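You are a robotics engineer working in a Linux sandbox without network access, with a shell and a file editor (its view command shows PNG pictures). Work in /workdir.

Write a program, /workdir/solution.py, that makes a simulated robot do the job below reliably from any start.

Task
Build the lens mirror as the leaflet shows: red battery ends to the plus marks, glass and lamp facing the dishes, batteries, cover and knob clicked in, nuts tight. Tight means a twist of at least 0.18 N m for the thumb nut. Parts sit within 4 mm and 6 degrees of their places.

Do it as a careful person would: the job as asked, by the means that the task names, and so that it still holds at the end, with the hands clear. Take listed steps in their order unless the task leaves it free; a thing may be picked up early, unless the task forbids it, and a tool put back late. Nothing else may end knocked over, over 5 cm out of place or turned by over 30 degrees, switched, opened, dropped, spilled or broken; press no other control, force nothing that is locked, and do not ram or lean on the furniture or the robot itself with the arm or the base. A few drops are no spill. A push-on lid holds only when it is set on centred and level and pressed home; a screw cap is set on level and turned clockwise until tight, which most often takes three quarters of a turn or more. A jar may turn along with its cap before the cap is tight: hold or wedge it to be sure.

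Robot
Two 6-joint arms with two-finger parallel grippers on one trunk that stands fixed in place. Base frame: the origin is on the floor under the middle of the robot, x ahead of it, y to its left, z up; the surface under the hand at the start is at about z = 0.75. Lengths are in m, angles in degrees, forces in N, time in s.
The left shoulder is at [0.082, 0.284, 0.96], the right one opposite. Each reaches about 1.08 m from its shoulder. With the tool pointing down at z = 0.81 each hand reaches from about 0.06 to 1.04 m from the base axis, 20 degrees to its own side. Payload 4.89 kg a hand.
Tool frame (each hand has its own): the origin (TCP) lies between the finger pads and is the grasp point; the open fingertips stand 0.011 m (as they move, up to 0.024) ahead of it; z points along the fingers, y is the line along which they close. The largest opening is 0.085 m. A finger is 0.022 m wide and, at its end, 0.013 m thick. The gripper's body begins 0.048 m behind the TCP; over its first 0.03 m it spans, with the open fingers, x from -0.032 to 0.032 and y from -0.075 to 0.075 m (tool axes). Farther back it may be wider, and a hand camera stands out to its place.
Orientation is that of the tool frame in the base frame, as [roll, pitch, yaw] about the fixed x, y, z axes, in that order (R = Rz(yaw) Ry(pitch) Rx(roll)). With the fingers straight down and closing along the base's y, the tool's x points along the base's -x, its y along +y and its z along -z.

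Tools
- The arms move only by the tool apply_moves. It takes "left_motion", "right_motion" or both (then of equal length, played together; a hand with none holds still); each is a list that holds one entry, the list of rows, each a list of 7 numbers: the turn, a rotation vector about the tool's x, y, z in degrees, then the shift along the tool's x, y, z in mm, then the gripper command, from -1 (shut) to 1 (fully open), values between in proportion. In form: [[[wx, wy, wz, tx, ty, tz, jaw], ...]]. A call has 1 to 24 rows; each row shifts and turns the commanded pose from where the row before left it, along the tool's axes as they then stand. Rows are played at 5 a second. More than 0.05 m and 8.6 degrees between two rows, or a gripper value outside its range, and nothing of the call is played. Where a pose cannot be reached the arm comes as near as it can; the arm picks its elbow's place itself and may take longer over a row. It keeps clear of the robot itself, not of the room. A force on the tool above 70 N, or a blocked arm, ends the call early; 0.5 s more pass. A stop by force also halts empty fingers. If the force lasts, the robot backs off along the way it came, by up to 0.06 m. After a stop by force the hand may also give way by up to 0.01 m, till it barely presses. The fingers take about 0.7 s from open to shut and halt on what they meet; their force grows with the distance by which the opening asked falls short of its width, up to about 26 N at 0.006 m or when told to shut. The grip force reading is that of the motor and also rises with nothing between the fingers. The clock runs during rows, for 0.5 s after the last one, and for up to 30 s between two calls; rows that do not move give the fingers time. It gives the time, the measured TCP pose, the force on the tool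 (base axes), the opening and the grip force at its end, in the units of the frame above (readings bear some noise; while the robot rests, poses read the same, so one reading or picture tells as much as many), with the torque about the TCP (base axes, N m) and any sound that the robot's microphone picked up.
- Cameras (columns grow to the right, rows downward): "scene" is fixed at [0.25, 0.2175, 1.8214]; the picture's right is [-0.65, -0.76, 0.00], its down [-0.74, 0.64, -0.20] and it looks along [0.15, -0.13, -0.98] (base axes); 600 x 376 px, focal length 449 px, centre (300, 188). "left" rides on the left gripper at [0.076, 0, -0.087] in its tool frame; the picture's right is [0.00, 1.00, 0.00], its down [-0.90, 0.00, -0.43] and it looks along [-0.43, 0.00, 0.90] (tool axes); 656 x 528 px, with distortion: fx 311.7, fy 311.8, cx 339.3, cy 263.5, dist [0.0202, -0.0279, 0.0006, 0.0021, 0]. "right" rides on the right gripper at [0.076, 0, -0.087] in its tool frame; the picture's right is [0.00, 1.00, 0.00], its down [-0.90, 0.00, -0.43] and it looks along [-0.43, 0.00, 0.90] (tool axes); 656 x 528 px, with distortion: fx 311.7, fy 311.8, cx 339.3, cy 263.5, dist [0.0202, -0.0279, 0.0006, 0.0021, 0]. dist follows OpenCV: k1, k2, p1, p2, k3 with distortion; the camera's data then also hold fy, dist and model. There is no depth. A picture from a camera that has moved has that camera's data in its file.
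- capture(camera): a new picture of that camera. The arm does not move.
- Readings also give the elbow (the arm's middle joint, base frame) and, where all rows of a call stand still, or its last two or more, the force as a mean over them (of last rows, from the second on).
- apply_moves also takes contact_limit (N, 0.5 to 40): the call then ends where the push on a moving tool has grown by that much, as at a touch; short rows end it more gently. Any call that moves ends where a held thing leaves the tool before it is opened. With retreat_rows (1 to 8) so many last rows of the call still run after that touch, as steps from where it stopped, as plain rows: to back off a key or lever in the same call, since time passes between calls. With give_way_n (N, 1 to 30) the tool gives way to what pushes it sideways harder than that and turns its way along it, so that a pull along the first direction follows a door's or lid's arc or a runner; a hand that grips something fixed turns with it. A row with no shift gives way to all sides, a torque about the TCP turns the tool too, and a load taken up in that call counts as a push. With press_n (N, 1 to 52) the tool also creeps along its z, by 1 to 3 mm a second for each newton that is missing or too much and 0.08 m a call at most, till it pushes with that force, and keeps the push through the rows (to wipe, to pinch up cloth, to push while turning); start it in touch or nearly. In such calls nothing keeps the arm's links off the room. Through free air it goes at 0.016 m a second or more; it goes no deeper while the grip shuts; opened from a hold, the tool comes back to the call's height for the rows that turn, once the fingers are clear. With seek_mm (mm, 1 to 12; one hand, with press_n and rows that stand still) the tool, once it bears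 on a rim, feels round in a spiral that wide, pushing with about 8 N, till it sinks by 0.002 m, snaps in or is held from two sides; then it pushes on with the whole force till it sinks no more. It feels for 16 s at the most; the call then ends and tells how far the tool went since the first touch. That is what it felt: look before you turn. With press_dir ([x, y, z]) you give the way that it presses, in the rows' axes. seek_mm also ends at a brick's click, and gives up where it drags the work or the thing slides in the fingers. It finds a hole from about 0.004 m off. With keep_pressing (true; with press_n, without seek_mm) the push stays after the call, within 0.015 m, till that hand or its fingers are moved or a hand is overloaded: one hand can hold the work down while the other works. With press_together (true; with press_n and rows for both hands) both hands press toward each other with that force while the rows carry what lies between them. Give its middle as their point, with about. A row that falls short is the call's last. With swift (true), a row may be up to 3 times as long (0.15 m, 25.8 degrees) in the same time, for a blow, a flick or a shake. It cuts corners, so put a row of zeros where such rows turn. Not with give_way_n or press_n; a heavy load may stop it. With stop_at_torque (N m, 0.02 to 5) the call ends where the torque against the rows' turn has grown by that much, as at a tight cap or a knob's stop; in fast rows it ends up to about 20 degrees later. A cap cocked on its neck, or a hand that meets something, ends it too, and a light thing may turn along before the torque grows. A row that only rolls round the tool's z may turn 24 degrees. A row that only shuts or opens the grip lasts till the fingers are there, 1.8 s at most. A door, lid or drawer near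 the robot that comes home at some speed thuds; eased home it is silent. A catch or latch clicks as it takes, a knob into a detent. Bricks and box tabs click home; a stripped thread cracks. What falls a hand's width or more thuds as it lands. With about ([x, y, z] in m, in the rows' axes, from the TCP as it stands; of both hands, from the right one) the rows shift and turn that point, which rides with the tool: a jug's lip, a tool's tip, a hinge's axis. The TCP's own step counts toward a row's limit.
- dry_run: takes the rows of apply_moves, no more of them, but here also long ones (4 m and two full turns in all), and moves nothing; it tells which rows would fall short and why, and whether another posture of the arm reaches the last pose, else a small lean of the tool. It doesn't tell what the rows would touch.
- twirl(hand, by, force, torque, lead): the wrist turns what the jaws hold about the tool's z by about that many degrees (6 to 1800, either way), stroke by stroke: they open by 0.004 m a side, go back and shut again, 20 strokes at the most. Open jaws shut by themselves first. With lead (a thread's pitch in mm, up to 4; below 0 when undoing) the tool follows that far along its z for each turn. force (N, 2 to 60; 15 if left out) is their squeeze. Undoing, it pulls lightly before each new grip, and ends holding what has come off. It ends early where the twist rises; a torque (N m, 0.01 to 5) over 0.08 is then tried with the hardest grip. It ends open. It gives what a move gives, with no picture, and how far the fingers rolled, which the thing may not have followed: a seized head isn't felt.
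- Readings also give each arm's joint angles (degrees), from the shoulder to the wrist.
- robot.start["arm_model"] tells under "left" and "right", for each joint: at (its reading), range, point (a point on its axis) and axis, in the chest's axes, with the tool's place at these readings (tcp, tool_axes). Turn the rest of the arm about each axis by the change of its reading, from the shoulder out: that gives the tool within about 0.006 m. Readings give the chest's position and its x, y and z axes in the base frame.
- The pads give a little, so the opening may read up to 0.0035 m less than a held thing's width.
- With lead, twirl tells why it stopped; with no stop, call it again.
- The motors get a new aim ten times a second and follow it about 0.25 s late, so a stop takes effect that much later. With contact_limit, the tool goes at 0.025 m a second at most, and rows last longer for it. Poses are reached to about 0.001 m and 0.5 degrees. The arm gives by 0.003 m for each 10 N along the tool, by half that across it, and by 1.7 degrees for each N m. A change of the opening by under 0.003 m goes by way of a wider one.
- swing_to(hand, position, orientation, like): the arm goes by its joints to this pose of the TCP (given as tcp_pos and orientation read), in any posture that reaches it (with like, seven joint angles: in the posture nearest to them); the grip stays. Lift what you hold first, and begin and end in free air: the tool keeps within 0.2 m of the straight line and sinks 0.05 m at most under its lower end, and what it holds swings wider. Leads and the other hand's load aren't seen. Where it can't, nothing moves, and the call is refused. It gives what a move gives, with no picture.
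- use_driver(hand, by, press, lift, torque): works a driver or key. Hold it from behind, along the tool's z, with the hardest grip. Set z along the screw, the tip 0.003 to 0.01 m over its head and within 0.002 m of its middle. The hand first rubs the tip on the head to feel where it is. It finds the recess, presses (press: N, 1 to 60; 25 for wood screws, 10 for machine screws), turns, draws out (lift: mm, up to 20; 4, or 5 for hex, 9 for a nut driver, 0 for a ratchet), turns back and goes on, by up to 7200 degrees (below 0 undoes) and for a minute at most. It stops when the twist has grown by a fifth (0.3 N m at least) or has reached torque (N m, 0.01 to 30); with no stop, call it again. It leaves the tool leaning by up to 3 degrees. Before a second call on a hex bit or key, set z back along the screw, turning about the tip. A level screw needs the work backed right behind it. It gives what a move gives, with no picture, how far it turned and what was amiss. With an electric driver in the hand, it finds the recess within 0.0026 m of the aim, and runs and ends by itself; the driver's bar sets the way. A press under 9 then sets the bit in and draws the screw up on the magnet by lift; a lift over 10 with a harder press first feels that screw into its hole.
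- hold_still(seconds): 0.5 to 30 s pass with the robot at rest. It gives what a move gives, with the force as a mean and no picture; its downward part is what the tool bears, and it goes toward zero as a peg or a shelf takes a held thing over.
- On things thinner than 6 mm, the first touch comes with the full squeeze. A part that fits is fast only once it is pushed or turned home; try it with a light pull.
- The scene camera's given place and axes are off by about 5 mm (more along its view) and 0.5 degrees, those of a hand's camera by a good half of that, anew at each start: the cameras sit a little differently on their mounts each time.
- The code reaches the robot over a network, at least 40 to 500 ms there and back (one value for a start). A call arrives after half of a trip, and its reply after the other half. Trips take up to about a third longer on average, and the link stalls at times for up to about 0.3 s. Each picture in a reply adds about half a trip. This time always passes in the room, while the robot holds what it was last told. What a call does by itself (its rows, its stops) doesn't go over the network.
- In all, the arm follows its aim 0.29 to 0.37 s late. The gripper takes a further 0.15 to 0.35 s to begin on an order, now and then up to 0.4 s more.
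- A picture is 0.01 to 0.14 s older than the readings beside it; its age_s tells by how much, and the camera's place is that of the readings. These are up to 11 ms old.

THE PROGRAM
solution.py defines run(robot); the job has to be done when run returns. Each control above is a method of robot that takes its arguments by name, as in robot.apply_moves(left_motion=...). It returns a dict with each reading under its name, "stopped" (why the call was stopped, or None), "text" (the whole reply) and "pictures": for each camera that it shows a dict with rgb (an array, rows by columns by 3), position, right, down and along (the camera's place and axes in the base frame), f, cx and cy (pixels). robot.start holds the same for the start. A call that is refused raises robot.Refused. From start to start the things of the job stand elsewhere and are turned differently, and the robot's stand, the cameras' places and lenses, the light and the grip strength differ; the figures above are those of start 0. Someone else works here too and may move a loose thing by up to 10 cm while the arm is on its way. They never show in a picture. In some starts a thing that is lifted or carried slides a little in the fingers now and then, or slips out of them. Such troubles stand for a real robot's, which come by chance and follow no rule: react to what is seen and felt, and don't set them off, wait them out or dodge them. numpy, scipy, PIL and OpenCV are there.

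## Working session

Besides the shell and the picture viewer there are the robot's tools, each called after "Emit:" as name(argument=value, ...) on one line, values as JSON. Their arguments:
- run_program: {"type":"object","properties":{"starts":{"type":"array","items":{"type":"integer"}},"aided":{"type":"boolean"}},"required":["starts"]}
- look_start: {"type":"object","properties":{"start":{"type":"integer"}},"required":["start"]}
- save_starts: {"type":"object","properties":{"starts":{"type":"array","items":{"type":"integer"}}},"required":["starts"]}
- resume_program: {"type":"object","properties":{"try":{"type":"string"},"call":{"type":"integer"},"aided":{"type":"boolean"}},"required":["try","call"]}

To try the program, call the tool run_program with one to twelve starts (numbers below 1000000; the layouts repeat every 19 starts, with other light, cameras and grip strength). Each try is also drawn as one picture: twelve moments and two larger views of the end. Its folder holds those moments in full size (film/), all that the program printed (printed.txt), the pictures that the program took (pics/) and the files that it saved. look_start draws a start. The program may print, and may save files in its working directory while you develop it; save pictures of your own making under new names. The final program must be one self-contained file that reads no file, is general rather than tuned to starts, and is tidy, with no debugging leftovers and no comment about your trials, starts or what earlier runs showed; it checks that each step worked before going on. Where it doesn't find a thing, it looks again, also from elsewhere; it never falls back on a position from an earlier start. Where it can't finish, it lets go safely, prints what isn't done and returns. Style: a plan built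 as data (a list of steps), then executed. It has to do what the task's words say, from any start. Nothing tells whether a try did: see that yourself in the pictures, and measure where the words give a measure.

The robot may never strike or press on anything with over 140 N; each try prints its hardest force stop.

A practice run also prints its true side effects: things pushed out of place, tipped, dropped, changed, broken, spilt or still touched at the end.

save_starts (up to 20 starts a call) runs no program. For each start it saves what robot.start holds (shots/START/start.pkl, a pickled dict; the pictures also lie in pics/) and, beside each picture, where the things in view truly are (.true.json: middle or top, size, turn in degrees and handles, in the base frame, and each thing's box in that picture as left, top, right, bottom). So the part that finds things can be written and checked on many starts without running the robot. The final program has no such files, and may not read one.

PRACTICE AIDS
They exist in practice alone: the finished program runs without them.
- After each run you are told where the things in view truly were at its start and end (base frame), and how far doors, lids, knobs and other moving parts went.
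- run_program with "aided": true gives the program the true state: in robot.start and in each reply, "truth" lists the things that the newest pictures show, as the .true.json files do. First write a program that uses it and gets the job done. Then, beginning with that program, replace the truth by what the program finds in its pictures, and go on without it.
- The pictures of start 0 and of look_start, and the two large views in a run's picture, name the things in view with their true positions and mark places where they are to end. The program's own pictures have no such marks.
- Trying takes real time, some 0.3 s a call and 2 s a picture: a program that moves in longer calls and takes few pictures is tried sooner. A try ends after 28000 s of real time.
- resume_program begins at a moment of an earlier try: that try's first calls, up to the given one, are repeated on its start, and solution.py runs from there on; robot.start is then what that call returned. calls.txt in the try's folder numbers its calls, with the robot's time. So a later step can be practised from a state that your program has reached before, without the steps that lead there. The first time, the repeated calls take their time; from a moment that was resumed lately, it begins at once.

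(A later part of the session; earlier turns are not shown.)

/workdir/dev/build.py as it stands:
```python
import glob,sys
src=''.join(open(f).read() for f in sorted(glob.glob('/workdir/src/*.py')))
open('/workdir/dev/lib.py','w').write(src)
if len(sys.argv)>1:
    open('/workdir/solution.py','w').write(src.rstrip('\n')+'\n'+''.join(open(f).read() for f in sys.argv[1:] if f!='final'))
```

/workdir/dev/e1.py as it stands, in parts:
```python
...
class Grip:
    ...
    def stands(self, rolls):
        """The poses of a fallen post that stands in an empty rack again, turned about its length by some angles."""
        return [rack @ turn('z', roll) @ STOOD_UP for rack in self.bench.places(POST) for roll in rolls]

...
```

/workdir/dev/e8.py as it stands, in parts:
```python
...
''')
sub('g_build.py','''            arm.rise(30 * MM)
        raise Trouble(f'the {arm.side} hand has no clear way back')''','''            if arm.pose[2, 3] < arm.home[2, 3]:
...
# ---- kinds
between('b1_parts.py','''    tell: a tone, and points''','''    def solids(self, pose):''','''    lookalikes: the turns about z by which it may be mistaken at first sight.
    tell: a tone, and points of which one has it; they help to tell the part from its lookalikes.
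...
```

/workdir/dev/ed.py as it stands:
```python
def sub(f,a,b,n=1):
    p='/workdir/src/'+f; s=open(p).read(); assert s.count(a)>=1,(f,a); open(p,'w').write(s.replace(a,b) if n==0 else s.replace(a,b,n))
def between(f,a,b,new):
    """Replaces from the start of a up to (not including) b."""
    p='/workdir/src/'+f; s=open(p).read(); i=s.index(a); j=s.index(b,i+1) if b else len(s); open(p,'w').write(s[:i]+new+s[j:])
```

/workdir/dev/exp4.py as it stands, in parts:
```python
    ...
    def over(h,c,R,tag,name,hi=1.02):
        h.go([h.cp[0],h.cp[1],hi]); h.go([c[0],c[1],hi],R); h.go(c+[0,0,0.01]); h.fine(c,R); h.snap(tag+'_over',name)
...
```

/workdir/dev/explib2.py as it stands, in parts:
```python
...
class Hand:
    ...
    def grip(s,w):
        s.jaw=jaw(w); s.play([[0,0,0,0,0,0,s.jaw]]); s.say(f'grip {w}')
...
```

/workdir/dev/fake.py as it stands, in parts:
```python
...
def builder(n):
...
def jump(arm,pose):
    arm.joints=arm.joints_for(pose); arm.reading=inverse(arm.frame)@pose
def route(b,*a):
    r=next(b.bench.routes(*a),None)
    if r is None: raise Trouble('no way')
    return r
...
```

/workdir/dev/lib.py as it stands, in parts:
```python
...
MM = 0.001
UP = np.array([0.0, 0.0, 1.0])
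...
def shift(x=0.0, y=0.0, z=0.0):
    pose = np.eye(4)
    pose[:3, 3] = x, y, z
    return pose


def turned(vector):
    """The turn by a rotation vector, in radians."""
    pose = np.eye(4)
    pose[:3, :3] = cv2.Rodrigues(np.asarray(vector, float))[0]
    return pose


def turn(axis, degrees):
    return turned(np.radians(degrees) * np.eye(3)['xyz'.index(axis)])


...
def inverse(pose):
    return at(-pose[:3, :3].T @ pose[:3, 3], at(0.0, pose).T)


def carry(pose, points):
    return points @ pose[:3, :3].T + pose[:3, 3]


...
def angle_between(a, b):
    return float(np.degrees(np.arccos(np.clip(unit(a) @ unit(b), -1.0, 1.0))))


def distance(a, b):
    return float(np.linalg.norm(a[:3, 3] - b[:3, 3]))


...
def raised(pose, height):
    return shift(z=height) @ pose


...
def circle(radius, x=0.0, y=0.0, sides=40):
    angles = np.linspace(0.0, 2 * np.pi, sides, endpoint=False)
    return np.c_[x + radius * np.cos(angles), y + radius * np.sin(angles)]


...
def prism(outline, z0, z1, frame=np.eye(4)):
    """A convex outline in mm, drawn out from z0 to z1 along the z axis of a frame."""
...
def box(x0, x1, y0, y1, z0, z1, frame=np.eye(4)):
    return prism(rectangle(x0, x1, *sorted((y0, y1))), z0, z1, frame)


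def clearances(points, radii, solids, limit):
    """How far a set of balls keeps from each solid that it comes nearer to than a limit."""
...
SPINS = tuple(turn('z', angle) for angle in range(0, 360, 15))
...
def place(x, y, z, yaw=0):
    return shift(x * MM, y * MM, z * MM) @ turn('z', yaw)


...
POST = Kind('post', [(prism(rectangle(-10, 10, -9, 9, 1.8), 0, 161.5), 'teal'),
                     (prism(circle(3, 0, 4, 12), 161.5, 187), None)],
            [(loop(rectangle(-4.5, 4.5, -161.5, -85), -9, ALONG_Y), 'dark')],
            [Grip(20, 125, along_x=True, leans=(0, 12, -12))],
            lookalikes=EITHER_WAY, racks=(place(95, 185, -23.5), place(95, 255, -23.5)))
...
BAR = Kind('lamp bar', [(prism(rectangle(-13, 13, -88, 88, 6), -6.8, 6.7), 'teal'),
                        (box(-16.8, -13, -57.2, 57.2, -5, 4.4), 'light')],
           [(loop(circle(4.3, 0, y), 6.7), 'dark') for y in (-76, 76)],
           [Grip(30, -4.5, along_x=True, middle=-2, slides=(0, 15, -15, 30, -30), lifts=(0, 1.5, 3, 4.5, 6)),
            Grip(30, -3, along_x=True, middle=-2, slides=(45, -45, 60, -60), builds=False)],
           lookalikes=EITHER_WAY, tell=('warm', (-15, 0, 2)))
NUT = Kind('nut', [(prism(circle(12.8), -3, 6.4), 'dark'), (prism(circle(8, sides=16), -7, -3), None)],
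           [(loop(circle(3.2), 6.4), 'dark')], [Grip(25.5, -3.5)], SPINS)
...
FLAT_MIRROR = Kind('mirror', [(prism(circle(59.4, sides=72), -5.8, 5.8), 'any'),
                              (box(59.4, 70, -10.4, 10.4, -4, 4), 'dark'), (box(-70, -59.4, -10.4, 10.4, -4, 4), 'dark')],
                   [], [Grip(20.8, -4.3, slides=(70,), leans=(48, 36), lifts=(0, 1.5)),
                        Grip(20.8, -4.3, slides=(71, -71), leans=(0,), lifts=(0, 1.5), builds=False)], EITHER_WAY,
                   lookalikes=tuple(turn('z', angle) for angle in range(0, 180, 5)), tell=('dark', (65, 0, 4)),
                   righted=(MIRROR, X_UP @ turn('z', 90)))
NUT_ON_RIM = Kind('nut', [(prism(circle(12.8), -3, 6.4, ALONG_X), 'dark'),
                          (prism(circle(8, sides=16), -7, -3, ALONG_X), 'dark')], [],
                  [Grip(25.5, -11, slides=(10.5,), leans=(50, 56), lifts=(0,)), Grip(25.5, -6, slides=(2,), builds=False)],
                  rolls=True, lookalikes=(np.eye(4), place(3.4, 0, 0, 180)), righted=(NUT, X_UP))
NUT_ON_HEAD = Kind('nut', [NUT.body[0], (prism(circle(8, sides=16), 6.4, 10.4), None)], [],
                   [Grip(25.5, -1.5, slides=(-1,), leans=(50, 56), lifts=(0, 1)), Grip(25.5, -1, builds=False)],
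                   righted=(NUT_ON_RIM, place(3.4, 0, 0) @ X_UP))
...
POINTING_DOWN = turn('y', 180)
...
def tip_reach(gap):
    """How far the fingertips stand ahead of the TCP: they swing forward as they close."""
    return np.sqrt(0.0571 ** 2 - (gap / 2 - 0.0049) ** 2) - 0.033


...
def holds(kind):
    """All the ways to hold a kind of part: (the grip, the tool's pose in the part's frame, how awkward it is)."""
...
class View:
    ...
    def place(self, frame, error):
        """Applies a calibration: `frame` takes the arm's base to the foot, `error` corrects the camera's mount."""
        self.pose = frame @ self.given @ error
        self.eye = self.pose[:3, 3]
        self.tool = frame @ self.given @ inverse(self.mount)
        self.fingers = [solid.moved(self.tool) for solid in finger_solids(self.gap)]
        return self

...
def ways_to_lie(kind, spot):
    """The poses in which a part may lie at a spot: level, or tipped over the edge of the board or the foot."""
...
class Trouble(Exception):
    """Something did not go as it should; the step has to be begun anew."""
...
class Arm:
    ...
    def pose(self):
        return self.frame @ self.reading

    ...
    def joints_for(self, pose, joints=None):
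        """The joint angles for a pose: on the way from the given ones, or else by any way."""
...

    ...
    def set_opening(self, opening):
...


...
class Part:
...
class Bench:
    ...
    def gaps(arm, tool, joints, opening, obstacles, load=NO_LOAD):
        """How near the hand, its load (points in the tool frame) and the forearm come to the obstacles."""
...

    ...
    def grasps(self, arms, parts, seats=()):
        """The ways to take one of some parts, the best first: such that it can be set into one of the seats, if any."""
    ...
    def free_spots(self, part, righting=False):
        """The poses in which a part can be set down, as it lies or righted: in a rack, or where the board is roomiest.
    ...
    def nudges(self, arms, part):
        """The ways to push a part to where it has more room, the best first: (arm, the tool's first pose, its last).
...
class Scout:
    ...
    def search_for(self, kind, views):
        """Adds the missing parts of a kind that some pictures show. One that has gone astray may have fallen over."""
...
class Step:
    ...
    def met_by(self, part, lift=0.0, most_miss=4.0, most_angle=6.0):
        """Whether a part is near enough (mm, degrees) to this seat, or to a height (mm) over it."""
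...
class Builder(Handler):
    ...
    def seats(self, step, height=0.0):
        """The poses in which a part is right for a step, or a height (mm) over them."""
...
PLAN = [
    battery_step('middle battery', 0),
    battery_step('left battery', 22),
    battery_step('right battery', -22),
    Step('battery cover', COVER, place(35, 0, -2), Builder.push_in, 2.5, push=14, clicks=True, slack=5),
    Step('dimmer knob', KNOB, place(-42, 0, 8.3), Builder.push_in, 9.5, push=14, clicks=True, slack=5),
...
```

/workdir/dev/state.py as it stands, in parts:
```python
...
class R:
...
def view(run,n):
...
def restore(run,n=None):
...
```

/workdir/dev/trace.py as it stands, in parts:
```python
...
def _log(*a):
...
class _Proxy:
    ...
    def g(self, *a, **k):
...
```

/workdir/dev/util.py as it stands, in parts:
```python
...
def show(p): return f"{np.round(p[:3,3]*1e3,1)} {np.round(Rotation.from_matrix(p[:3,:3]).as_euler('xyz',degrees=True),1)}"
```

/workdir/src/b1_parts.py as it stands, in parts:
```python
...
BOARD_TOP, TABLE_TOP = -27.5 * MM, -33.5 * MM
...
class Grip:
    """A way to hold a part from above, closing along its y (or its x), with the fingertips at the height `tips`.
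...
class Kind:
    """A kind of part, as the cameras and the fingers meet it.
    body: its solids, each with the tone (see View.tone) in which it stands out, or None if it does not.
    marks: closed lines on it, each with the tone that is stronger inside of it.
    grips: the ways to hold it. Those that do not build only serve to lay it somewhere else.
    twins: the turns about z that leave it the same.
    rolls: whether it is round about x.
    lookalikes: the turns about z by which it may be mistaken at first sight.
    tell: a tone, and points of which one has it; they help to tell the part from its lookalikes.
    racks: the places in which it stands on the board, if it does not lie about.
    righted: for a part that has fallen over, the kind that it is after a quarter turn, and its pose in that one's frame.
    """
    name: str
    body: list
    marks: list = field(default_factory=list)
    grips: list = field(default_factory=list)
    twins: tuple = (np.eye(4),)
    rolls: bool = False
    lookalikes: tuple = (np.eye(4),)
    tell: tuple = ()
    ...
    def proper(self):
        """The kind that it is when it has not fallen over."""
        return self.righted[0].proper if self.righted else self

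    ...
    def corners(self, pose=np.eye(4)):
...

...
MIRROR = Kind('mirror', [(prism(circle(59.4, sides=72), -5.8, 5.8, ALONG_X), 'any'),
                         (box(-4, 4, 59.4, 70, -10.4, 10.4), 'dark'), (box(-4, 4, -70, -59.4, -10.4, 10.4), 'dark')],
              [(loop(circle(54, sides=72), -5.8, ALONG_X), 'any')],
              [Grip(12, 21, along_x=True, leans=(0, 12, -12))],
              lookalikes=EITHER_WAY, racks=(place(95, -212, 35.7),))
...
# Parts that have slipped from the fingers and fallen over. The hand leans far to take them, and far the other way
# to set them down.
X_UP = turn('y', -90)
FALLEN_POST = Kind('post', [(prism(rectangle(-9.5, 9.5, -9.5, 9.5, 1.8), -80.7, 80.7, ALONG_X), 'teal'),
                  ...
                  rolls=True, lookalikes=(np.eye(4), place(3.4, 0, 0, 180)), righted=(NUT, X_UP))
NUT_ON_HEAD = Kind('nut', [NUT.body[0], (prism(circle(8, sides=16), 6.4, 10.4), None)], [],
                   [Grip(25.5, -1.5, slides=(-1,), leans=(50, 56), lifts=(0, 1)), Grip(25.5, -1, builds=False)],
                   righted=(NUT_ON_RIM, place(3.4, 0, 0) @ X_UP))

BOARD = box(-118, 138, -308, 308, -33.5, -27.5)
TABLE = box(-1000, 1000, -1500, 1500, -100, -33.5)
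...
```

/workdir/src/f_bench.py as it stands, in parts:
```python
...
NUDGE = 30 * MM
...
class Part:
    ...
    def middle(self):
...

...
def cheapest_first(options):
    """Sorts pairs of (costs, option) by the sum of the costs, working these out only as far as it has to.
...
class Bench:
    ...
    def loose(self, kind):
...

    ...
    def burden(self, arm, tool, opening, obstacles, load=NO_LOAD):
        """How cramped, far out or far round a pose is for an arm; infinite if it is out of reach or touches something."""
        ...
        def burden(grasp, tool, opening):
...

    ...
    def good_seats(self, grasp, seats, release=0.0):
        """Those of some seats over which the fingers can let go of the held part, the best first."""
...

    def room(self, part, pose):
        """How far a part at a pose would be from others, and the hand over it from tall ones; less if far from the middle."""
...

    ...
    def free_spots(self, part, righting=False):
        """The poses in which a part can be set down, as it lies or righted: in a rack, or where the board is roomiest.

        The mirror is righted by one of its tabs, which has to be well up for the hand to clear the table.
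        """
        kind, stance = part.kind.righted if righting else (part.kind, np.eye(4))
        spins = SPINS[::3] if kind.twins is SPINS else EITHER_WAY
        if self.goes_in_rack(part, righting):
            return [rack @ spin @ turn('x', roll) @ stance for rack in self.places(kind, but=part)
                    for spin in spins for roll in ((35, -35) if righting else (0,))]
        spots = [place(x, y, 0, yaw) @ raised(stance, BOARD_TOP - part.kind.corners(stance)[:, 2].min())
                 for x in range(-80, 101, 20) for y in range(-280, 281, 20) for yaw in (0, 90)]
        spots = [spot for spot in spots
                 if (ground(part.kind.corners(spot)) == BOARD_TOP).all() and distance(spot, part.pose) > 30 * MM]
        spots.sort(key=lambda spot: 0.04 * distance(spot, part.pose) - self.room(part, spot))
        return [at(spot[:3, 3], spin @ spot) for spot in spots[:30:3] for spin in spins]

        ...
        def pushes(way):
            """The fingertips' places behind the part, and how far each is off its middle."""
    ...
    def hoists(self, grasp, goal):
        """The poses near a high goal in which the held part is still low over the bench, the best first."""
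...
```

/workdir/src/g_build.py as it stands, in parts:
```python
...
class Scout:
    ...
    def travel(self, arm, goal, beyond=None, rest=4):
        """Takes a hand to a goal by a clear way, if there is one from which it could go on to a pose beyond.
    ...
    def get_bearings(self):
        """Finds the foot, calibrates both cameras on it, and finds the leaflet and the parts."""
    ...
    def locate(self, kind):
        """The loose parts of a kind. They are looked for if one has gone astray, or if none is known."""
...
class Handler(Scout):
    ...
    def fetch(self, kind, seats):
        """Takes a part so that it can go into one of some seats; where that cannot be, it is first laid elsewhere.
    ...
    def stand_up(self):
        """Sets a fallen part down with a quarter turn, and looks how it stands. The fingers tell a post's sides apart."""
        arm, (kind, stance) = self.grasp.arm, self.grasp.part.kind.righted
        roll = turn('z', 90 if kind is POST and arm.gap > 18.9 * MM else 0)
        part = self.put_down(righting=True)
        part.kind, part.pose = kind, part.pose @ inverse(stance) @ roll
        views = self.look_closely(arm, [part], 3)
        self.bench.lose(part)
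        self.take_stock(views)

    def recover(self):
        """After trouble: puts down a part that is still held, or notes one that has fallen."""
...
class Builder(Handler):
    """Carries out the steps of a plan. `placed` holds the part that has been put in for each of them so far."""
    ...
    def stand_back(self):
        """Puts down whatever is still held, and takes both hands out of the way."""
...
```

```bash
cd /workdir/dev; cat > t_plan.py <<'E'
from state import *
from fake import jump,route
cases=[(15,55,POST),(7,55,POST),(16,92,BAR),(1,85,BAR),(15,254,BAR)]
for s,n,kind in [cases[int(i)] for i in sys.argv[1:]]:
    run=f'014_start{s}'; b=restore(run,n); V=[view(run,i) for i in range(n,n+3)]
    b.bench.astray[kind]=Part(kind,shift(0,0,1)); old=list(b.bench.parts)
    b.search_for(kind,V); p=[p for p in b.bench.parts if p not in old][0]
    for a in b.arms: jump(a,a.home)
    b.placed={st:q for st in PLAN for q in old if q.built and st.met_by(q)}
    step=[st for st in PLAN if st.kind is kind][0]
    aims=b.bench.free_spots(p,righting=True) if p.kind.righted else b.seats(step)
    print('==',s,n,show(p.pose),len(aims))
    for A in (aims,()):
        t=time.time(); G=list(itertools.islice(b.bench.grasps(b.arms,[p],A),2))
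        print('  grasps',bool(A),round(time.time()-t),[(g.arm.side,g.grip.width,g.grip.builds,show(g.hold),round(angle_between(-(p.pose@g.hold)[:3,2],UP))) for g in G])
    t=time.time(); N=list(itertools.islice(b.bench.nudges(b.arms,p),0,15,5)); print('  nudges',round(time.time()-t))
    for a,f,l in N: print('     ',a.side,show(f),np.round((l-f)[:3,3]*1e3), 'tips',np.round(carry(f,np.array([0,0,tip_reach(0)]))*1e3))
E
export OMP_NUM_THREADS=1; (python t_plan.py 0 1 > /workdir/tmp/s1.txt 2>&1 &); python t_plan.py 2 3 4; sleep 3; cat /workdir/tmp/s1.txt
```

```text
== 16 92 [   3.3 -363.1  -21.2] [-172.9   89.4  -85.9] 1
  grasps True 16 []
  grasps False 24 []
  nudges 2
      right [   3.3 -385.1   15.9] [-180.  -30.  -90.] [ 0. 30.  0.] tips [   3. -397.   -5.]
      right [ -49.6 -335.7   13.5] [180.   0.  90.] [ -0. -30.   0.] tips [ -50. -336.  -10.]
      right [  56.3 -387.9   15.9] [-180.  -30.  -90.] [ 0. 30.  0.] tips [  56. -400.   -5.]
== 1 85 [-135.6  -77.9  -12.2] [-130.5  -83.6 -174.2] 1
  grasps True 14 []
  grasps False 23 []
  nudges 1
      right [-123.4  -57.5   20.3] [ 180.    0. -120.] [-15. -26.   0.] tips [-123.  -58.   -4.]
      left [-123.4  -57.5   20.3] [180.   0.  60.] [-15. -26.   0.] tips [-123.  -58.   -4.]
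      right [-153.8  -31.4   16.2] [ 180.    0. -150.] [-26. -15.   0.] tips [-154.  -31.   -8.]
== 15 254 [ 60.8 -86.2   8.3] [  -8.6    4.9 -153.8] 1
  grasps True 1 [('right', 30, True, '[-2.  30.  18.7] [180.   0.  90.]', 10), ('right', 30, True, '[-2.  15.  18.7] [180.   0.  90.]', 10)]
  grasps False 1 [('right', 30, True, '[-2.  30.  18.7] [180.   0.  90.]', 10), ('right', 30, True, '[-2.  15.  18.7] [180.   0.  90.]', 10)]
  nudges 2
      right [  72.8 -163.6   28.5] [-180.    0. -120.] [15. 26.  0.] tips [  73. -164.    5.]
      right [  72.8 -163.6   28.5] [180.   0. -30.] [15. 26.  0.] tips [  73. -164.    5.]
      left [ 94.3 -68.7  31.1] [180.   0.  90.] [  0. -30.   0.] tips [ 94. -69.   7.]
== 15 55 [ 73.9 -45.4  53.3] [  -5.1  -80.4 -146.6] 20
  grasps True 0 [('left', 19, True, '[ 2.6  0.  17.8] [180. -36. 180.]', 44), ('left', 19, True, '[17.6  0.  17.8] [180. -36. 180.]', 44)]
  grasps False 0 [('left', 19, False, '[22.7 -0.  18.7] [180.  12.  -0.]', 68), ('left', 19, False, '[22.7  0.  18.7] [180. -12. 180.]', 68)]
  nudges 0
      right [ 38.  -66.2 177. ] [-180.    0. -150.] [26. 15.  0.] tips [ 38. -66. 153.]
      right [ 35.5 -46.5 177. ] [180.   0. 180.] [30.  0.  0.] tips [ 35. -46. 153.]
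      right [ 34.8 -60.8 177. ] [180.   0. -60.] [26. 15.  0.] tips [ 35. -61. 153.]
== 7 55 [  63.7 -142.7  -17.7] [   0.3   -0.2 -108.1] 20
  grasps True 2 []
  grasps False 9 []
  nudges 4
      right [119.4 -72.3   9.6] [180.   0. -60.] [-26. -15.   0.] tips [119. -72. -14.]
      left [119.4 -72.3   9.6] [180.   0. -60.] [-26. -15.   0.] tips [119. -72. -14.]
      right [113.7 -75.6  12.6] [180.   0. 120.] [-26. -15.   0.] tips [114. -76. -11.]
```

```bash
cd /workdir/dev; cat > e10.py <<'E'
from ed import *
between('f_bench.py','    def nudges(self, arms, part):','    def hoists(','''    def pushes(self, part):
        """The ways to push a part just under its top: (the fingertips' place behind it, x ahead; how little it helps).

        A long part that is pushed off its middle swings about its other end. One that stands on edge falls over.
        """
        skin = carry(part.pose, part.kind.skin)
        for way, share, depth in itertools.product(SPINS[::2], (0, 0.3, -0.3), (6 * MM, 3 * MM)):
            local = carry(inverse(way), skin)
            side = share * np.ptp(local[:, 1])
            ahead = local[np.abs(local[:, 1] - local[:, 1].mean() - side) < 15 * MM]
            height = ahead[:, 2].max() - depth
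            tips = way @ shift(ahead[ahead[:, 2] > height, 0].min() - 17 * MM, local[:, 1].mean() + side, height)
            pivot = tips @ shift(y=-2 * side)
            move = turned(-UP * NUDGE / (2 * side)) if abs(side) > 25 * MM else shift(NUDGE)
            after = pivot @ move @ inverse(pivot) @ part.pose
            jams = len(clearances(carry(after, part.kind.skin), np.zeros(len(skin)), self.obstacles(part), -5 * MM))
            topples = abs(way[:3, 0] @ part.pose[:3, 2])
            yield tips, 15 + 5 * jams + abs(share) - 200 * depth - 150 * self.room(part, after) - 6 * topples

    def nudges(self, arms, part):
        """The ways to push a part to where it has more room, the best first: (arm, first pose, last pose)."""
        obstacles, options = self.obstacles(part), []

        def costs(arm, tools, cost):
            yield cost - 2 * arm.outward * part.middle()[1]
            yield from (self.burden(arm, tool, 0.0, obstacles) for tool in tools)

        for (tips, cost), spin, lean, arm in itertools.product(self.pushes(part), SPINS[::6], (0, 30, -30), arms):
            tool = spin @ turn('y', lean) @ POINTING_DOWN @ shift(np.sign(lean) * 11 * MM, 0, -tip_reach(0.0))
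            tools = tips @ tool, tips @ shift(NUDGE) @ tool
            options.append((costs(arm, tools, cost + abs(lean) / 30), (arm, *tools)))
        return cheapest_first(options)

''')
E
python e10.py; python build.py; export OMP_NUM_THREADS=1; sed -i 's/for A in (aims,()):/for A in (aims,()) if os.environ.get("G") else ():/' t_plan.py; (python t_plan.py 0 1 > /workdir/tmp/s1.txt 2>&1 &); python t_plan.py 2 3 ; sleep 3; cat /workdir/tmp/s1.txt
cat > t_right.py <<'E'
from fake import *
rng=np.random.default_rng(int(sys.argv[1]))
for n in map(int,sys.argv[2:]):
    b=builder(n)
    for a in b.arms: jump(a,a.home)
    def upto(name):
        for step in PLAN:
            if step.name==name: return step
            if step not in b.placed:
                p=b.bench.loose(step.kind)[0]; p.pose=step.seat; p.built=True; b.placed[step]=p
    def hoist(step):
        P=b.bench.loose(step.kind); g=next(b.bench.grasps(b.arms,P,b.seats(step,step.release)),None)
        if not g: return print(n,step.name,'stage')
        a=g.arm; jump(a,raised(g.part.pose@g.hold,0.03)); S=next(b.bench.good_seats(g,b.seats(step),step.release*MM))
        goal=raised(S,(step.entry+18+6*(step.kind is NUT))*MM)@g.hold; t=time.time()
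        h=next(b.bench.hoists(g,goal),None)
        if h is None: return print(n,step.name,'no hoist')
        low=lambda c:round(max(carry(p,g.load)[:,2].min() for p in c)*1e3)
        try:
            c=route(b,a,h,g); jump(a,h); c2=route(b,a,goal,g)
            print(n,step.name,a.side,'from',np.round(g.part.middle()*1e3),'hoist',np.round(h[:3,3]*1e3),'top',low(c),len(c),low(c2),len(c2),round(time.time()-t),flush=True)
        except Trouble as e: print(n,step.name,e)
        jump(a,a.home)
    def right(kind,x,y):
        p=b.bench.loose(kind.proper)[0]; keep=p.kind,p.pose; p.kind=kind; p.pose=ways_to_lie(kind,place(x,y,0,rng.uniform(0,360)))[0]
        t=time.time(); S=b.bench.free_spots(p,True); g=next(b.bench.grasps(b.arms,[p],S),None); ok=bool(g); g=g or next(b.bench.grasps(b.arms,[p]),None)
        print(n,'  ',kind.name,kind is NUT_ON_HEAD,show(p.pose),ok,g and (g.arm.side,show(g.hold)),round(time.time()-t),flush=True)
        p.kind,p.pose=keep
    s=upto('mirror'); hoist(s); right(FLAT_MIRROR,rng.uniform(-30,0),-200)
    s=upto('lamp bar'); hoist(s)
    s=upto('right nut'); hoist(s); right(NUT_ON_HEAD,rng.uniform(-80,40),-160); right(NUT_ON_RIM,rng.uniform(-80,40),160)
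E
(python t_right.py 1 0 3 5 > /workdir/tmp/s1.txt 2>&1 &); python t_right.py 2 7 11 16; sleep 20; cat /workdir/tmp/s1.txt
```

```text
== 16 92 [   3.3 -363.1  -21.2] [-172.9   89.4  -85.9] 1
  nudges 2
      right [   3.3 -338.6   13.6] [180.   0.  90.] [ -0. -30.   0.] tips [   3. -339.  -10.]
      right [   3.3 -340.8   16.6] [180.   0.  90.] [ -0. -30.   0.] tips [   3. -341.   -7.]
      right [ -49.6 -333.3   15.8] [180. -30. -90.] [ -0. -30.   0.] tips [ -50. -345.   -5.]
== 1 85 [-135.6  -77.9  -12.2] [-130.5  -83.6 -174.2] 1
  nudges 1
      right [-123.4  -57.5   20.3] [ 180.    0. -120.] [-15. -26.   0.] tips [-123.  -58.   -4.]
      left [-108.7  -62.6   20.8] [180.   0. 120.] [-26. -15.   0.] tips [-109.  -63.   -3.]
      right [-109.6  -63.1   23.8] [180.   0. -60.] [-26. -15.   0.] tips [-110.  -63.   -0.]
== 15 55 [ 73.9 -45.4  53.3] [  -5.1  -80.4 -146.6] 20
  nudges 1
      right [ 38.  -66.2 177. ] [-180.    0. -150.] [26. 15.  0.] tips [ 38. -66. 153.]
      right [ 35.5 -46.5 177. ] [180.   0. 180.] [30.  0.  0.] tips [ 35. -46. 153.]
      right [ 34.8 -60.8 177. ] [180.   0. -60.] [26. 15.  0.] tips [ 35. -61. 153.]
== 7 55 [  63.7 -142.7  -17.7] [   0.3   -0.2 -108.1] 20
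  nudges 6
      right [  35.4 -262.2   12.3] [180.  30. 180.] [ 0. 30.  0.] tips [  47. -262.   -8.]
      right [  57.6 -239.4   12.3] [180.  30. 180.] [ 0. 30.  0.] tips [  69. -239.   -8.]
      left [  35.4 -262.2   12.3] [180. -30.  -0.] [ 0. 30.  0.] tips [  47. -262.   -8.]
7 mirror right from [  95. -212.   36.] hoist [ 76.  -0. 117.] top 13 10 133 12 4
7    mirror False [ -22.2 -200.   -21.7] [  0.    0.  107.5] False ('right', '[71.   0.  19.5] [180.   0. 180.]') 1
7 lamp bar right from [   3. -212.  -20.] hoist [94. -0. 38.] top 13 10 185 11 3
7 right nut left from [-154.  211.  -26.] hoist [  -4. -156.   40.] top 132 26 185 12 5
7    nut True [  17.7 -160.   -24.5] [ 0.   0.  33.1] False ('right', '[-2.6  0.  24.3] [180.  12. 180.]') 2
7    nut False [ -8.  160.  -15.5] [  0.    0.  -97.7] False ('left', '[ 2.   0.  17.6] [180.   0. 180.]') 1
11 mirror right from [  95. -212.   36.] hoist [ 76.  -0. 117.] top 13 10 133 12 3
11    mirror False [ -24.4 -200.   -21.7] [ 0.   0.  19.9] True ('left', '[-79.5   0.   19.8] [180. -48.  -0.]') 1
11 lamp bar right from [  34. -239.  -20.] hoist [94. -0. 38.] top 13 27 185 11 3
11 right nut left from [112. 341. -26.] hoist [ 96. -76.  40.] top 72 20 185 17 2
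11    nut True [ -47.  -160.   -24.5] [   0.     0.  -123.3] False ('right', '[ 0.  -0.  22.6] [180.   0.  -0.]') 2
11    nut False [-12.5 160.  -15.5] [ 0.  0. 54.] True ('left', '[20.1  0.  12.6] [180. -50. 180.]') 1
16 mirror right from [  95. -212.   36.] hoist [ 76.  -0. 117.] top 13 10 133 12 4
16    mirror False [ -17.  -200.   -21.7] [   0.     0.  -119.1] False ('right', '[71.  -0.  19.5] [180.   0.  -0.]') 1
16 lamp bar right from [  18. -371.  -26.] hoist [ 98. -25.  41.] top 52 21 185 15 2
16 right nut left from [202.  79. -26.] hoist [  65. -116.   40.] top 72 17 185 12 3
16    nut True [ -29.3 -160.   -24.5] [   0.     0.  -132.1] False ('right', '[ 0.  -0.  22.6] [180.   0.  -0.]') 2
16    nut False [ 36.1 160.  -15.5] [   0.     0.  -114.1] False ('left', '[ 2.   0.  17.6] [180.   0. 180.]') 1
0 mirror right from [  95. -212.   36.] hoist [ 76.  -0. 117.] top 13 10 133 12 4
0    mirror False [ -14.6 -200.   -21.7] [  0.    0.  -17.8] True ('right', '[-79.5   0.   19.8] [180. -48.  -0.]') 0
0 lamp bar right from [  57. -306.  -20.] hoist [94. 30. 38.] top 13 26 185 11 2
0 right nut right from [193.  -1. -26.] hoist [  36. -145.   40.] top 13 12 185 12 1
0    nut True [ -62.7 -160.   -24.5] [  0.    0.  -18.5] False ('right', '[-0.   0.  22.6] [180.   0. 180.]') 4
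0    nut False [-42.6 160.  -15.5] [  0.    0.  152.4] False ('left', '[-2.   0.  17.6] [180.   0.  -0.]') 1
3 mirror right from [  95. -212.   36.] hoist [ 76.  -0. 117.] top 13 10 133 12 3
3    mirror False [  -5.2 -200.   -21.7] [  0.    0.  147.3] False ('right', '[-71.    0.   19.5] [180.   0.  -0.]') 1
3 lamp bar right from [ -28. -210.  -20.] hoist [94. -0. 38.] top 13 14 185 11 3
3 right nut right from [187. -89. -26.] hoist [  65. -116.   40.] top 13 8 185 16 1
3    nut True [ -14.  -160.   -24.5] [0.  0.  9.9] False ('right', '[-5.1  0.  25. ] [180.  24. 180.]') 2
3    nut False [ 10.4 160.  -15.5] [   0.     0.  -166.3] False ('left', '[-4.6  0.  19.3] [180. -12.  -0.]') 3
5 mirror right from [  95. -212.   36.] hoist [ 76.  -0. 117.] top 13 10 133 12 4
5    mirror False [ -20.1 -200.   -21.7] [  0.    0.  -76.2] False ('right', '[71.  -0.  19.5] [180.   0.  -0.]') 1
5 lamp bar right from [ -40. -178.  -20.] hoist [94. -0. 38.] top 13 19 185 11 3
5 right nut left from [ 55. 345. -26.] hoist [  83. -126.   40.] top 92 25 185 11 5
5    nut True [ -43.6 -160.   -24.5] [  0.    0.  163.3] False ('right', '[ 2.6 -0.  24.3] [180.  12.  -0.]') 4
5    nut False [-63.9 160.  -15.5] [  0.    0.  145.1] False ('left', '[-4.6  0.  22.3] [180. -12.  -0.]') 2
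```

```bash
cd /workdir/dev; cat > t_right2.py <<'E'
from fake import *
b=builder(3)
for a in b.arms: jump(a,a.home)
for step in PLAN[:-2]:
    p=b.bench.loose(step.kind)[0]; p.pose=step.seat; p.built=True; b.placed[step]=p
p=b.bench.loose(NUT)[0]
for kind in (NUT_ON_HEAD,NUT_ON_RIM):
  for yaw in (0,90,180,270):
    p.kind=kind; p.pose=ways_to_lie(kind,place(0,-220,0,yaw))[0]
    S=b.bench.free_spots(p,True); O=b.bench.obstacles(p)
    for grip,hold,awk in holds(kind):
        if grip.builds:
            a=b.arms[1]; tool=p.pose@hold; J=a.joints_for(tool)
            g=b.bench.gaps(a,tool,J,(grip.width+6)*MM,O) if J is not None else None
            print(kind is NUT_ON_HEAD,yaw,show(hold),None if g is None else np.round(g*1e3,1),[round(min(b.bench.burden(a,s@hold,(grip.width+5)*MM,O) for s in S),1)])
print([show(s) for s in S[:4]])
E
python t_right2.py
```

```text
True 0 [ 8.6  0.  22.1] [180. -50. 180.] [7.9 1.9] [inf]
True 0 [ 8.6  0.  23.1] [180. -50. 180.] [8.9 2.9] [inf]
True 0 [-8.6  0.  22.1] [180. -50.  -0.] [7.9 1.9] [inf]
True 0 [-8.6  0.  23.1] [180. -50.  -0.] [8.9 2.9] [inf]
True 0 [ 9.4  0.  20.8] [180. -56. 180.] [1.7 7.8 1.8 9.8] [inf]
True 0 [ 9.4  0.  21.8] [180. -56. 180.] [ 2.7  8.8  2.8 10.3] [inf]
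True 0 [-9.4  0.  20.8] [180. -56.  -0.] [ 7.8  1.8 10.9] [inf]
True 0 [-9.4  0.  21.8] [180. -56.  -0.] [ 8.8  2.8 11.9] [inf]
True 90 [ 8.6  0.  22.1] [180. -50. 180.] [ 10.2 -12.9  -4.9 -11.5  -8.5 -10.4   4.   10.8  10.8   7.9   1.9 -39.1 -31.7 -42.7   1.4 -68.8 -51.2] [inf]
True 90 [ 8.6  0.  23.1] [180. -50. 180.] [ 11.2 -12.9  -4.9 -11.5  -8.5 -11.4   3.   10.8  10.8   8.9   2.9 -38.1 -31.7 -41.7   2.4 -67.8 -50.2] [inf]
True 90 [-8.6  0.  22.1] [180. -50.  -0.] [ 10.2   7.9   1.9 -13.3] [inf]
True 90 [-8.6  0.  23.1] [180. -50.  -0.] [ 11.2   8.9   2.9 -12.3] [inf]
True 90 [ 9.4  0.  20.8] [180. -56. 180.] [  4.9 -12.7   0.7 -11.5  -0.3  -3.2   2.2   2.7   2.7   7.8   1.8 -33.7 -30.8  10.3 -67.2   6.7 -17.9 -67.8 -62.2] [inf]
True 90 [ 9.4  0.  21.8] [180. -56. 180.] [  5.9 -12.7  -0.3 -11.5  -0.3  -4.2   1.2   2.7   2.7   8.8   2.8 -33.6 -29.9  10.3 -66.4   6.7 -17.9 -67.8 -62.2] [inf]
True 90 [-9.4  0.  20.8] [180. -56.  -0.] [  9.    7.8   1.8 -34.7] [inf]
True 90 [-9.4  0.  21.8] [180. -56.  -0.] [  9.3   8.8   2.8 -33.7] [inf]
True 180 [ 8.6  0.  22.1] [180. -50. 180.] [7.9 1.9] [inf]
True 180 [ 8.6  0.  23.1] [180. -50. 180.] [8.9 2.9] [inf]
True 180 [-8.6  0.  22.1] [180. -50.  -0.] [7.9 1.9] [inf]
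True 180 [-8.6  0.  23.1] [180. -50.  -0.] [8.9 2.9] [inf]
True 180 [ 9.4  0.  20.8] [180. -56. 180.] [ 7.8  1.8 10.9] [inf]
True 180 [ 9.4  0.  21.8] [180. -56. 180.] [ 8.8  2.8 11.9] [inf]
True 180 [-9.4  0.  20.8] [180. -56.  -0.] [1.7 7.8 1.8 9.8] [inf]
True 180 [-9.4  0.  21.8] [180. -56.  -0.] [ 2.7  8.8  2.8 10.3] [inf]
True 270 [ 8.6  0.  22.1] [180. -50. 180.] [ 10.2   7.9   1.9 -13.3] [inf]
True 270 [ 8.6  0.  23.1] [180. -50. 180.] [ 11.2   8.9   2.9 -12.3] [inf]
True 270 [-8.6  0.  22.1] [180. -50.  -0.] [ 10.2 -12.9  -4.9 -11.5  -8.5 -10.4   4.   10.8  10.8   7.9   1.9 -39.1 -31.7 -42.7   1.4 -68.8 -51.2] [inf]
True 270 [-8.6  0.  23.1] [180. -50.  -0.] [ 11.2 -12.9  -4.9 -11.5  -8.5 -11.4   3.   10.8  10.8   8.9   2.9 -38.1 -31.7 -41.7   2.4 -67.8 -50.2] [inf]
True 270 [ 9.4  0.  20.8] [180. -56. 180.] [  9.    7.8   1.8 -34.7] [inf]
True 270 [ 9.4  0.  21.8] [180. -56. 180.] [  9.3   8.8   2.8 -33.7] [inf]
True 270 [-9.4  0.  20.8] [180. -56.  -0.] [  4.9 -12.7   0.7 -11.5  -0.3  -3.2   2.2   2.7   2.7   7.8   1.8 -33.7 -30.8  10.3 -67.2   6.7 -17.9 -67.8 -62.2] [inf]
True 270 [-9.4  0.  21.8] [180. -56.  -0.] [  5.9 -12.7  -0.3 -11.5  -0.3  -4.2   1.2   2.7   2.7   8.8   2.8 -33.6 -29.9  10.3 -66.4   6.7 -17.9 -67.8 -62.2] [inf]
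False 0 [20.1  0.  12.6] [180. -50. 180.] [7.4 1.4] [np.float64(2.5)]
False 0 [-20.1   0.   12.6] [180. -50.  -0.] [7.4 1.4] [inf]
False 0 [20.9  0.  11.3] [180. -56. 180.] [ 3.4  7.3  1.3 -0.7] [np.float64(2.3)]
False 0 [-20.9   0.   11.3] [180. -56.  -0.] [ 7.3  1.3 11. ] [inf]
False 90 [20.1  0.  12.6] [180. -50. 180.] [  9.7 -12.3  -4.6 -11.5  -4.8 -12.7  -1.    5.    5.    7.4   1.4 -30.9 -24.3 -46.2  11.    1.  -69.2 -51.5] [np.float64(2.5)]
False 90 [-20.1   0.   12.6] [180. -50.  -0.] [  7.4   1.4 -13.7] [inf]
False 90 [20.9  0.  11.3] [180. -56. 180.] [  6.5 -13.7   5.9 -11.5   4.9   7.7  -2.7   2.4  -2.7  -2.7   7.3   1.3 -23.1 -30.5  -0.9   7.5 -67.3  -4.5  -6.7 -68.  -62. ] [np.float64(2.3)]
False 90 [-20.9   0.   11.3] [180. -56.  -0.] [  7.3   1.3  11.5 -35.1] [inf]
False 180 [20.1  0.  12.6] [180. -50. 180.] [7.4 1.4] [np.float64(2.5)]
False 180 [-20.1   0.   12.6] [180. -50.  -0.] [7.4 1.4] [inf]
False 180 [20.9  0.  11.3] [180. -56. 180.] [ 7.3  1.3 11. ] [np.float64(2.3)]
False 180 [-20.9   0.   11.3] [180. -56.  -0.] [ 3.4  7.3  1.3 -0.7] [inf]
False 270 [20.1  0.  12.6] [180. -50. 180.] [  7.4   1.4 -13.7] [np.float64(2.5)]
False 270 [-20.1   0.   12.6] [180. -50.  -0.] [  9.7 -12.3  -4.6 -11.5  -4.8 -12.7  -1.    5.    5.    7.4   1.4 -30.9 -24.3 -46.2  11.    1.  -69.2 -51.5] [inf]
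False 270 [20.9  0.  11.3] [180. -56. 180.] [  7.3   1.3  11.5 -35.1] [np.float64(2.3)]
False 270 [-20.9   0.   11.3] [180. -56.  -0.] [  6.5 -13.7   5.9 -11.5   4.9   7.7  -2.7   2.4  -2.7  -2.7   7.3   1.3 -23.1 -30.5  -0.9   7.5 -67.3  -4.5  -6.7 -68.  -62. ] [inf]
['[ -20.  -260.   -20.5] [  0. -90.   0.]', '[ -20.  -260.   -20.5] [ 45. -90.   0.]', '[ -20.  -260.   -20.5] [ 90. -90.   0.]', '[ -20.  -260.   -20.5] [135. -90.   0.]']<sys>:0: UserWarning: Gimbal lock detected. Setting third angle to zero since it is not possible to uniquely determine all angles.
```

```bash
cd /workdir/dev; cat > e11.py <<'E'
from ed import *
between('b1_parts.py',"NUT_ON_HEAD = Kind(","BOARD = box(","""NUT_ON_HEAD = Kind('nut', [NUT.body[0], (prism(circle(8, sides=16), 6.4, 10.4), None)], [],
                   [Grip(25.5, -1.5, slides=(2,), leans=(56, 52), lifts=(0,)), Grip(25.5, -1, builds=False)],
                   righted=(NUT, place(0, 0, 15.5) @ turn('y', -116)))

""")
sub('b1_parts.py',"""    righted: for a part that has fallen over, the kind that it is after a quarter turn, and its pose in that one's frame.
""","""    righted: for a part that has fallen over, its proper kind, and the pose in that one's frame in which it is let go.
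""")
sub('b1_parts.py',"return self.righted[0].proper if self.righted else self","return self.righted[0] if self.righted else self")
sub('b1_parts.py',"""# to set them down.
""","""# to set them down. A nut that lies on its head is turned only so far that it topples on to its collar.
""")
sub('f_bench.py',"raised(stance, BOARD_TOP - part.kind.corners(stance)[:, 2].min())","raised(stance, BOARD_TOP - kind.corners()[:, 2].min())")
sub('g_build.py',"Sets a fallen part down with a quarter turn, and looks how it stands.","Sets a fallen part down the right way up, and looks how it stands.")
E
python e11.py; python build.py; python t_right2.py 2>&1 | grep -E "^True (0|180)"
cat > practice.py <<'E'


# ===== practice: parts are dropped on purpose and fetched again =====
def run(robot):
    robot = _Proxy(robot); b = Builder(robot, PLAN); b.get_bearings()
    rng = np.random.default_rng(_SEED + int(abs(b.arms[0].frame[1, 3] * 1e6)) % 1000)
    def again(kind, then):
        for _ in range(4):
            try:
                parts = b.locate(kind); seats = b.bench.free_spots(Part(kind, parts[0].pose)) if not kind.racks else list(kind.racks)
                seats = [s for s in seats if all(distance(s, p.pose) > 0.005 or kind.racks for p in parts)]
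                b.fetch(kind, seats); then(); return True
            except Trouble as t:
                print('  ', kind.name, t); b.recover()
                if isinstance(t, Missing): return False
    for kind, height, tilt in _ROUNDS:
        _N['step'] = kind.name; _log('STEP practice', kind.name)
        def drop():
            g = b.grasp; arm = g.arm; o = b.bench.obstacles(g.part)
            spots = [place(x, y, height - 27.5, yaw) for x in (-40, 0) for y in (-180, -220, 150) for yaw in (0, 90, 180, 270)]
            spots = [raised(s, -kind.corners()[:, 2].min()) @ turn('y', tilt) for s in spots]
            spots.sort(key=lambda s: -b.bench.room(g.part, raised(s, -height * MM)) + 0.003 * rng.random())
            for s in spots:
                if np.isfinite(b.bench.burden(arm, s @ g.hold, g.let_go, o, g.load)) and b.travel(arm, s @ g.hold): break
            else: raise Trouble('nowhere to drop')
            arm.set_opening(g.let_go + 25 * MM); _log('FORCED', kind.name); b.recover()
        if not again(kind, drop): continue
        keep = [p for p in b.bench.loose(kind)]
        for p in keep: p.built = True
        ok = again(kind, b.put_down); print(kind.name, 'recovered' if ok else 'LOST')
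        for p in keep: p.built = False
        b.bench.astray.pop(kind, None)
    b.stand_back()
E
cat > practice1.py <<'E'
_SEED = 0; _ROUNDS = [(NUT, 120, 30), (NUT, 60, 50), (NUT, 150, 0), (BAR, 100, 45), (MIRROR, 15, 8)]
E
python build.py trace.py practice.py practice1.py
```

```text
True 0 [12.4  0.  20.8] [180. -56. 180.] [1.7 7.8 1.8 7.2] [inf]
True 0 [-12.4   0.   20.8] [180. -56.  -0.] [ 7.8  1.8 11. ] [inf]
True 0 [11.9  0.  21.7] [180. -52. 180.] [9.4 7.8 1.8] [inf]
True 0 [-11.9   0.   21.7] [180. -52.  -0.] [7.8 1.8] [inf]
True 180 [12.4  0.  20.8] [180. -56. 180.] [ 7.8  1.8 11. ] [inf]
True 180 [-12.4   0.   20.8] [180. -56.  -0.] [1.7 7.8 1.8 7.2] [inf]
True 180 [11.9  0.  21.7] [180. -52. 180.] [7.8 1.8] [inf]
True 180 [-11.9   0.   21.7] [180. -52.  -0.] [9.4 7.8 1.8] [inf]
```

```bash
cd /workdir/dev; cat >> t_right2.py <<'E'
p.kind=NUT_ON_HEAD; p.pose=ways_to_lie(p.kind,place(0,-220,0,0))[0]; S=b.bench.free_spots(p,True)
for grip,hold,awk in holds(p.kind):
    if grip.builds:
        for s in S[:8]:
            a=b.arms[1]; tool=s@hold; J=a.joints_for(tool)
            print('D',show(hold),show(tool),None if J is None else np.round(b.bench.gaps(a,tool,J,0.0305,O)*1e3,1))
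E
python t_right2.py 2>&1 | grep "^D" | cut -c1-170
```

```text
D [12.4  0.  20.8] [180. -56. 180.] [ -24.1 -260.    -3. ] [180.  60. 180.] None
D [12.4  0.  20.8] [180. -56. 180.] [ -17.1 -277.1   -3. ] [-180.   60. -135.] None
D [12.4  0.  20.8] [180. -56. 180.] [  -0.  -284.1   -3. ] [180.  60. -90.] [-18.    3.4 -12.7 -37.3 -48.4]
D [12.4  0.  20.8] [180. -56. 180.] [  17.1 -277.1   -3. ] [180.  60. -45.] [  3.  -18.    3.4   9.6 -44. ]
D [12.4  0.  20.8] [180. -56. 180.] [  24.1 -260.    -3. ] [180.  60.  -0.] None
D [12.4  0.  20.8] [180. -56. 180.] [  17.1 -242.9   -3. ] [180.  60.  45.] [-14.1 -18.   -9. ]
D [12.4  0.  20.8] [180. -56. 180.] [   0.  -235.9   -3. ] [180.  60.  90.] [  4.3 -14.    6.3 -10.8  -2.5   7.2 -15.2 -15.2 -18.   -9.  -45.  -35.  -66.9 -33.6 -58.4 -59
D [12.4  0.  20.8] [180. -56. 180.] [ -17.1 -242.9   -3. ] [180.  60. 135.] [-18.  -9.]
D [-12.4   0.   20.8] [180. -56.  -0.] [ -13.2 -260.   -25.3] [ -0.  -8. 180.] [-36.5  -3.8 -81.9 -11.   -8.1]
D [-12.4   0.   20.8] [180. -56.  -0.] [  -9.4 -269.4  -25.3] [  -0.   -8. -135.] [-36.5  -3.8 -84.9 -25.4 -30.5]
D [-12.4   0.   20.8] [180. -56.  -0.] [  -0.  -273.2  -25.3] [  0.  -8. -90.] [-36.5  -3.8 -95.4 -35.4 -51.3]
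D [-12.4   0.   20.8] [180. -56.  -0.] [   9.4 -269.4  -25.3] [ -0.  -8. -45.] [-36.5  -3.8 -91.9 -44.6 -35.2]
D [-12.4   0.   20.8] [180. -56.  -0.] [  13.2 -260.   -25.3] [-0. -8. -0.] [-36.5  -3.8 -89.    2.4 -20.4   0.1]
D [-12.4   0.   20.8] [180. -56.  -0.] [   9.4 -250.6  -25.3] [-0. -8. 45.] [-36.5  -3.8 -91.6 -38.4]
D [-12.4   0.   20.8] [180. -56.  -0.] [   0.  -246.8  -25.3] [-0. -8. 90.] [-36.5  -3.8 -12.8 -97.8 -32.2]
D [-12.4   0.   20.8] [180. -56.  -0.] [  -9.4 -250.6  -25.3] [  0.  -8. 135.] [-36.5  -3.8  -3.  -89.3 -22.8]
D [11.9  0.  21.7] [180. -52. 180.] [ -24.7 -260.    -3.8] [180.  64. 180.] None
D [11.9  0.  21.7] [180. -52. 180.] [ -17.5 -277.5   -3.8] [-180.   64. -135.] None
D [11.9  0.  21.7] [180. -52. 180.] [  -0.  -284.7   -3.8] [180.  64. -90.] [-27.1   3.6 -14.  -42.1 -63.6]
D [11.9  0.  21.7] [180. -52. 180.] [  17.5 -277.5   -3.8] [180.  64. -45.] [ -0.6 -27.1   3.6   5.2 -50. ]
D [11.9  0.  21.7] [180. -52. 180.] [  24.7 -260.    -3.8] [180.  64.  -0.] None
D [11.9  0.  21.7] [180. -52. 180.] [  17.5 -242.5   -3.8] [180.  64.  45.] None
D [11.9  0.  21.7] [180. -52. 180.] [   0.  -235.3   -3.8] [180.  64.  90.] [  3.6 -14.8 -11.7  -3.9 -10.8 -10.8 -27.1  -8.8 -38.1 -44.6 -66.8 -29.2 -58.5 -62.3]
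D [11.9  0.  21.7] [180. -52. 180.] [ -17.5 -242.5   -3.8] [-180.   64.  135.] [-27.1  -8.8]
D [-11.9   0.   21.7] [180. -52.  -0.] [ -14.3 -260.   -25.2] [ -0. -12. 180.] [-36.7  -3.6 -77.  -15.3  -4.7]
D [-11.9   0.   21.7] [180. -52.  -0.] [ -10.1 -270.1  -25.2] [  -0.  -12. -135.] [-36.7  -3.6 -82.2 -28.6 -47.8]
D [-11.9   0.   21.7] [180. -52.  -0.] [  -0.  -274.3  -25.2] [  0. -12. -90.] [-36.7  -3.6 -97.  -39.5 -74.9]
D [-11.9   0.   21.7] [180. -52.  -0.] [  10.1 -270.1  -25.2] [ -0. -12. -45.] [-36.7  -3.6 -83.9 -52.6 -50.7]
D [-11.9   0.   21.7] [180. -52.  -0.] [  14.3 -260.   -25.2] [ -0. -12.  -0.] [-36.7  -3.6 -80.5   4.2 -22.2  -2.5]
D [-11.9   0.   21.7] [180. -52.  -0.] [  10.1 -249.9  -25.2] [ -0. -12.  45.] [-36.7  -3.6   2.8 -83.9 -46.1]
D [-11.9   0.   21.7] [180. -52.  -0.] [   0.  -245.7  -25.2] [ -0. -12.  90.] [-36.7  -3.6 -31.5 -92.5 -37.5]
D [-11.9   0.   21.7] [180. -52.  -0.] [ -10.1 -249.9  -25.2] [  0. -12. 135.] [-36.7  -3.6 -21.1 -89.8 -23.3]
```

```bash
cd /workdir/dev; python - <<'E'
from ed import *
sub('b1_parts.py',"slides=(2,), leans=(56, 52), lifts=(0,))","slides=(-2,), leans=(-49, -46), lifts=(0,))")
sub('b1_parts.py',"turn('y', -116)","turn('y', -108)")
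E
python build.py; python t_right2.py 2>&1 | grep -E "^True (0|180)|^D.* (60|59|62)\. " | cut -c1-170
```

```text
True 0 [-11.5   0.   22.3] [180.  49. 180.] [6.5 1.9] [inf]
True 0 [11.5 -0.  22.3] [180.  49.  -0.] None [np.float64(0.8)]
True 0 [-11.    0.   22.8] [180.  46. 180.] [7.9 1.9] [inf]
True 0 [11.  -0.  22.8] [180.  46.  -0.] None [np.float64(0.8)]
True 180 [-11.5   0.   22.3] [180.  49. 180.] None [inf]
True 180 [11.5 -0.  22.3] [180.  49.  -0.] [6.5 1.9] [np.float64(0.8)]
True 180 [-11.    0.   22.8] [180.  46. 180.] None [inf]
True 180 [11.  -0.  22.8] [180.  46.  -0.] [7.9 1.9] [np.float64(0.8)]
```

```bash
cd /workdir/dev; python - <<'E'
from ed import *
sub('b1_parts.py',"turn('y', -108)","turn('y', 108)")
E
python build.py; python t_right2.py 2>&1 | grep -E "^True (0|180)" | cut -c1-170; python build.py trace.py practice.py practice1.py
```

```text
True 0 [-11.5   0.   22.3] [180.  49. 180.] [6.5 1.9] [np.float64(0.8)]
True 0 [11.5 -0.  22.3] [180.  49.  -0.] None [inf]
True 0 [-11.    0.   22.8] [180.  46. 180.] [7.9 1.9] [np.float64(0.8)]
True 0 [11.  -0.  22.8] [180.  46.  -0.] None [inf]
True 180 [-11.5   0.   22.3] [180.  49. 180.] None [np.float64(0.8)]
True 180 [11.5 -0.  22.3] [180.  49.  -0.] [6.5 1.9] [inf]
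True 180 [-11.    0.   22.8] [180.  46. 180.] None [np.float64(0.8)]
True 180 [11.  -0.  22.8] [180.  46.  -0.] [7.9 1.9] [inf]
```

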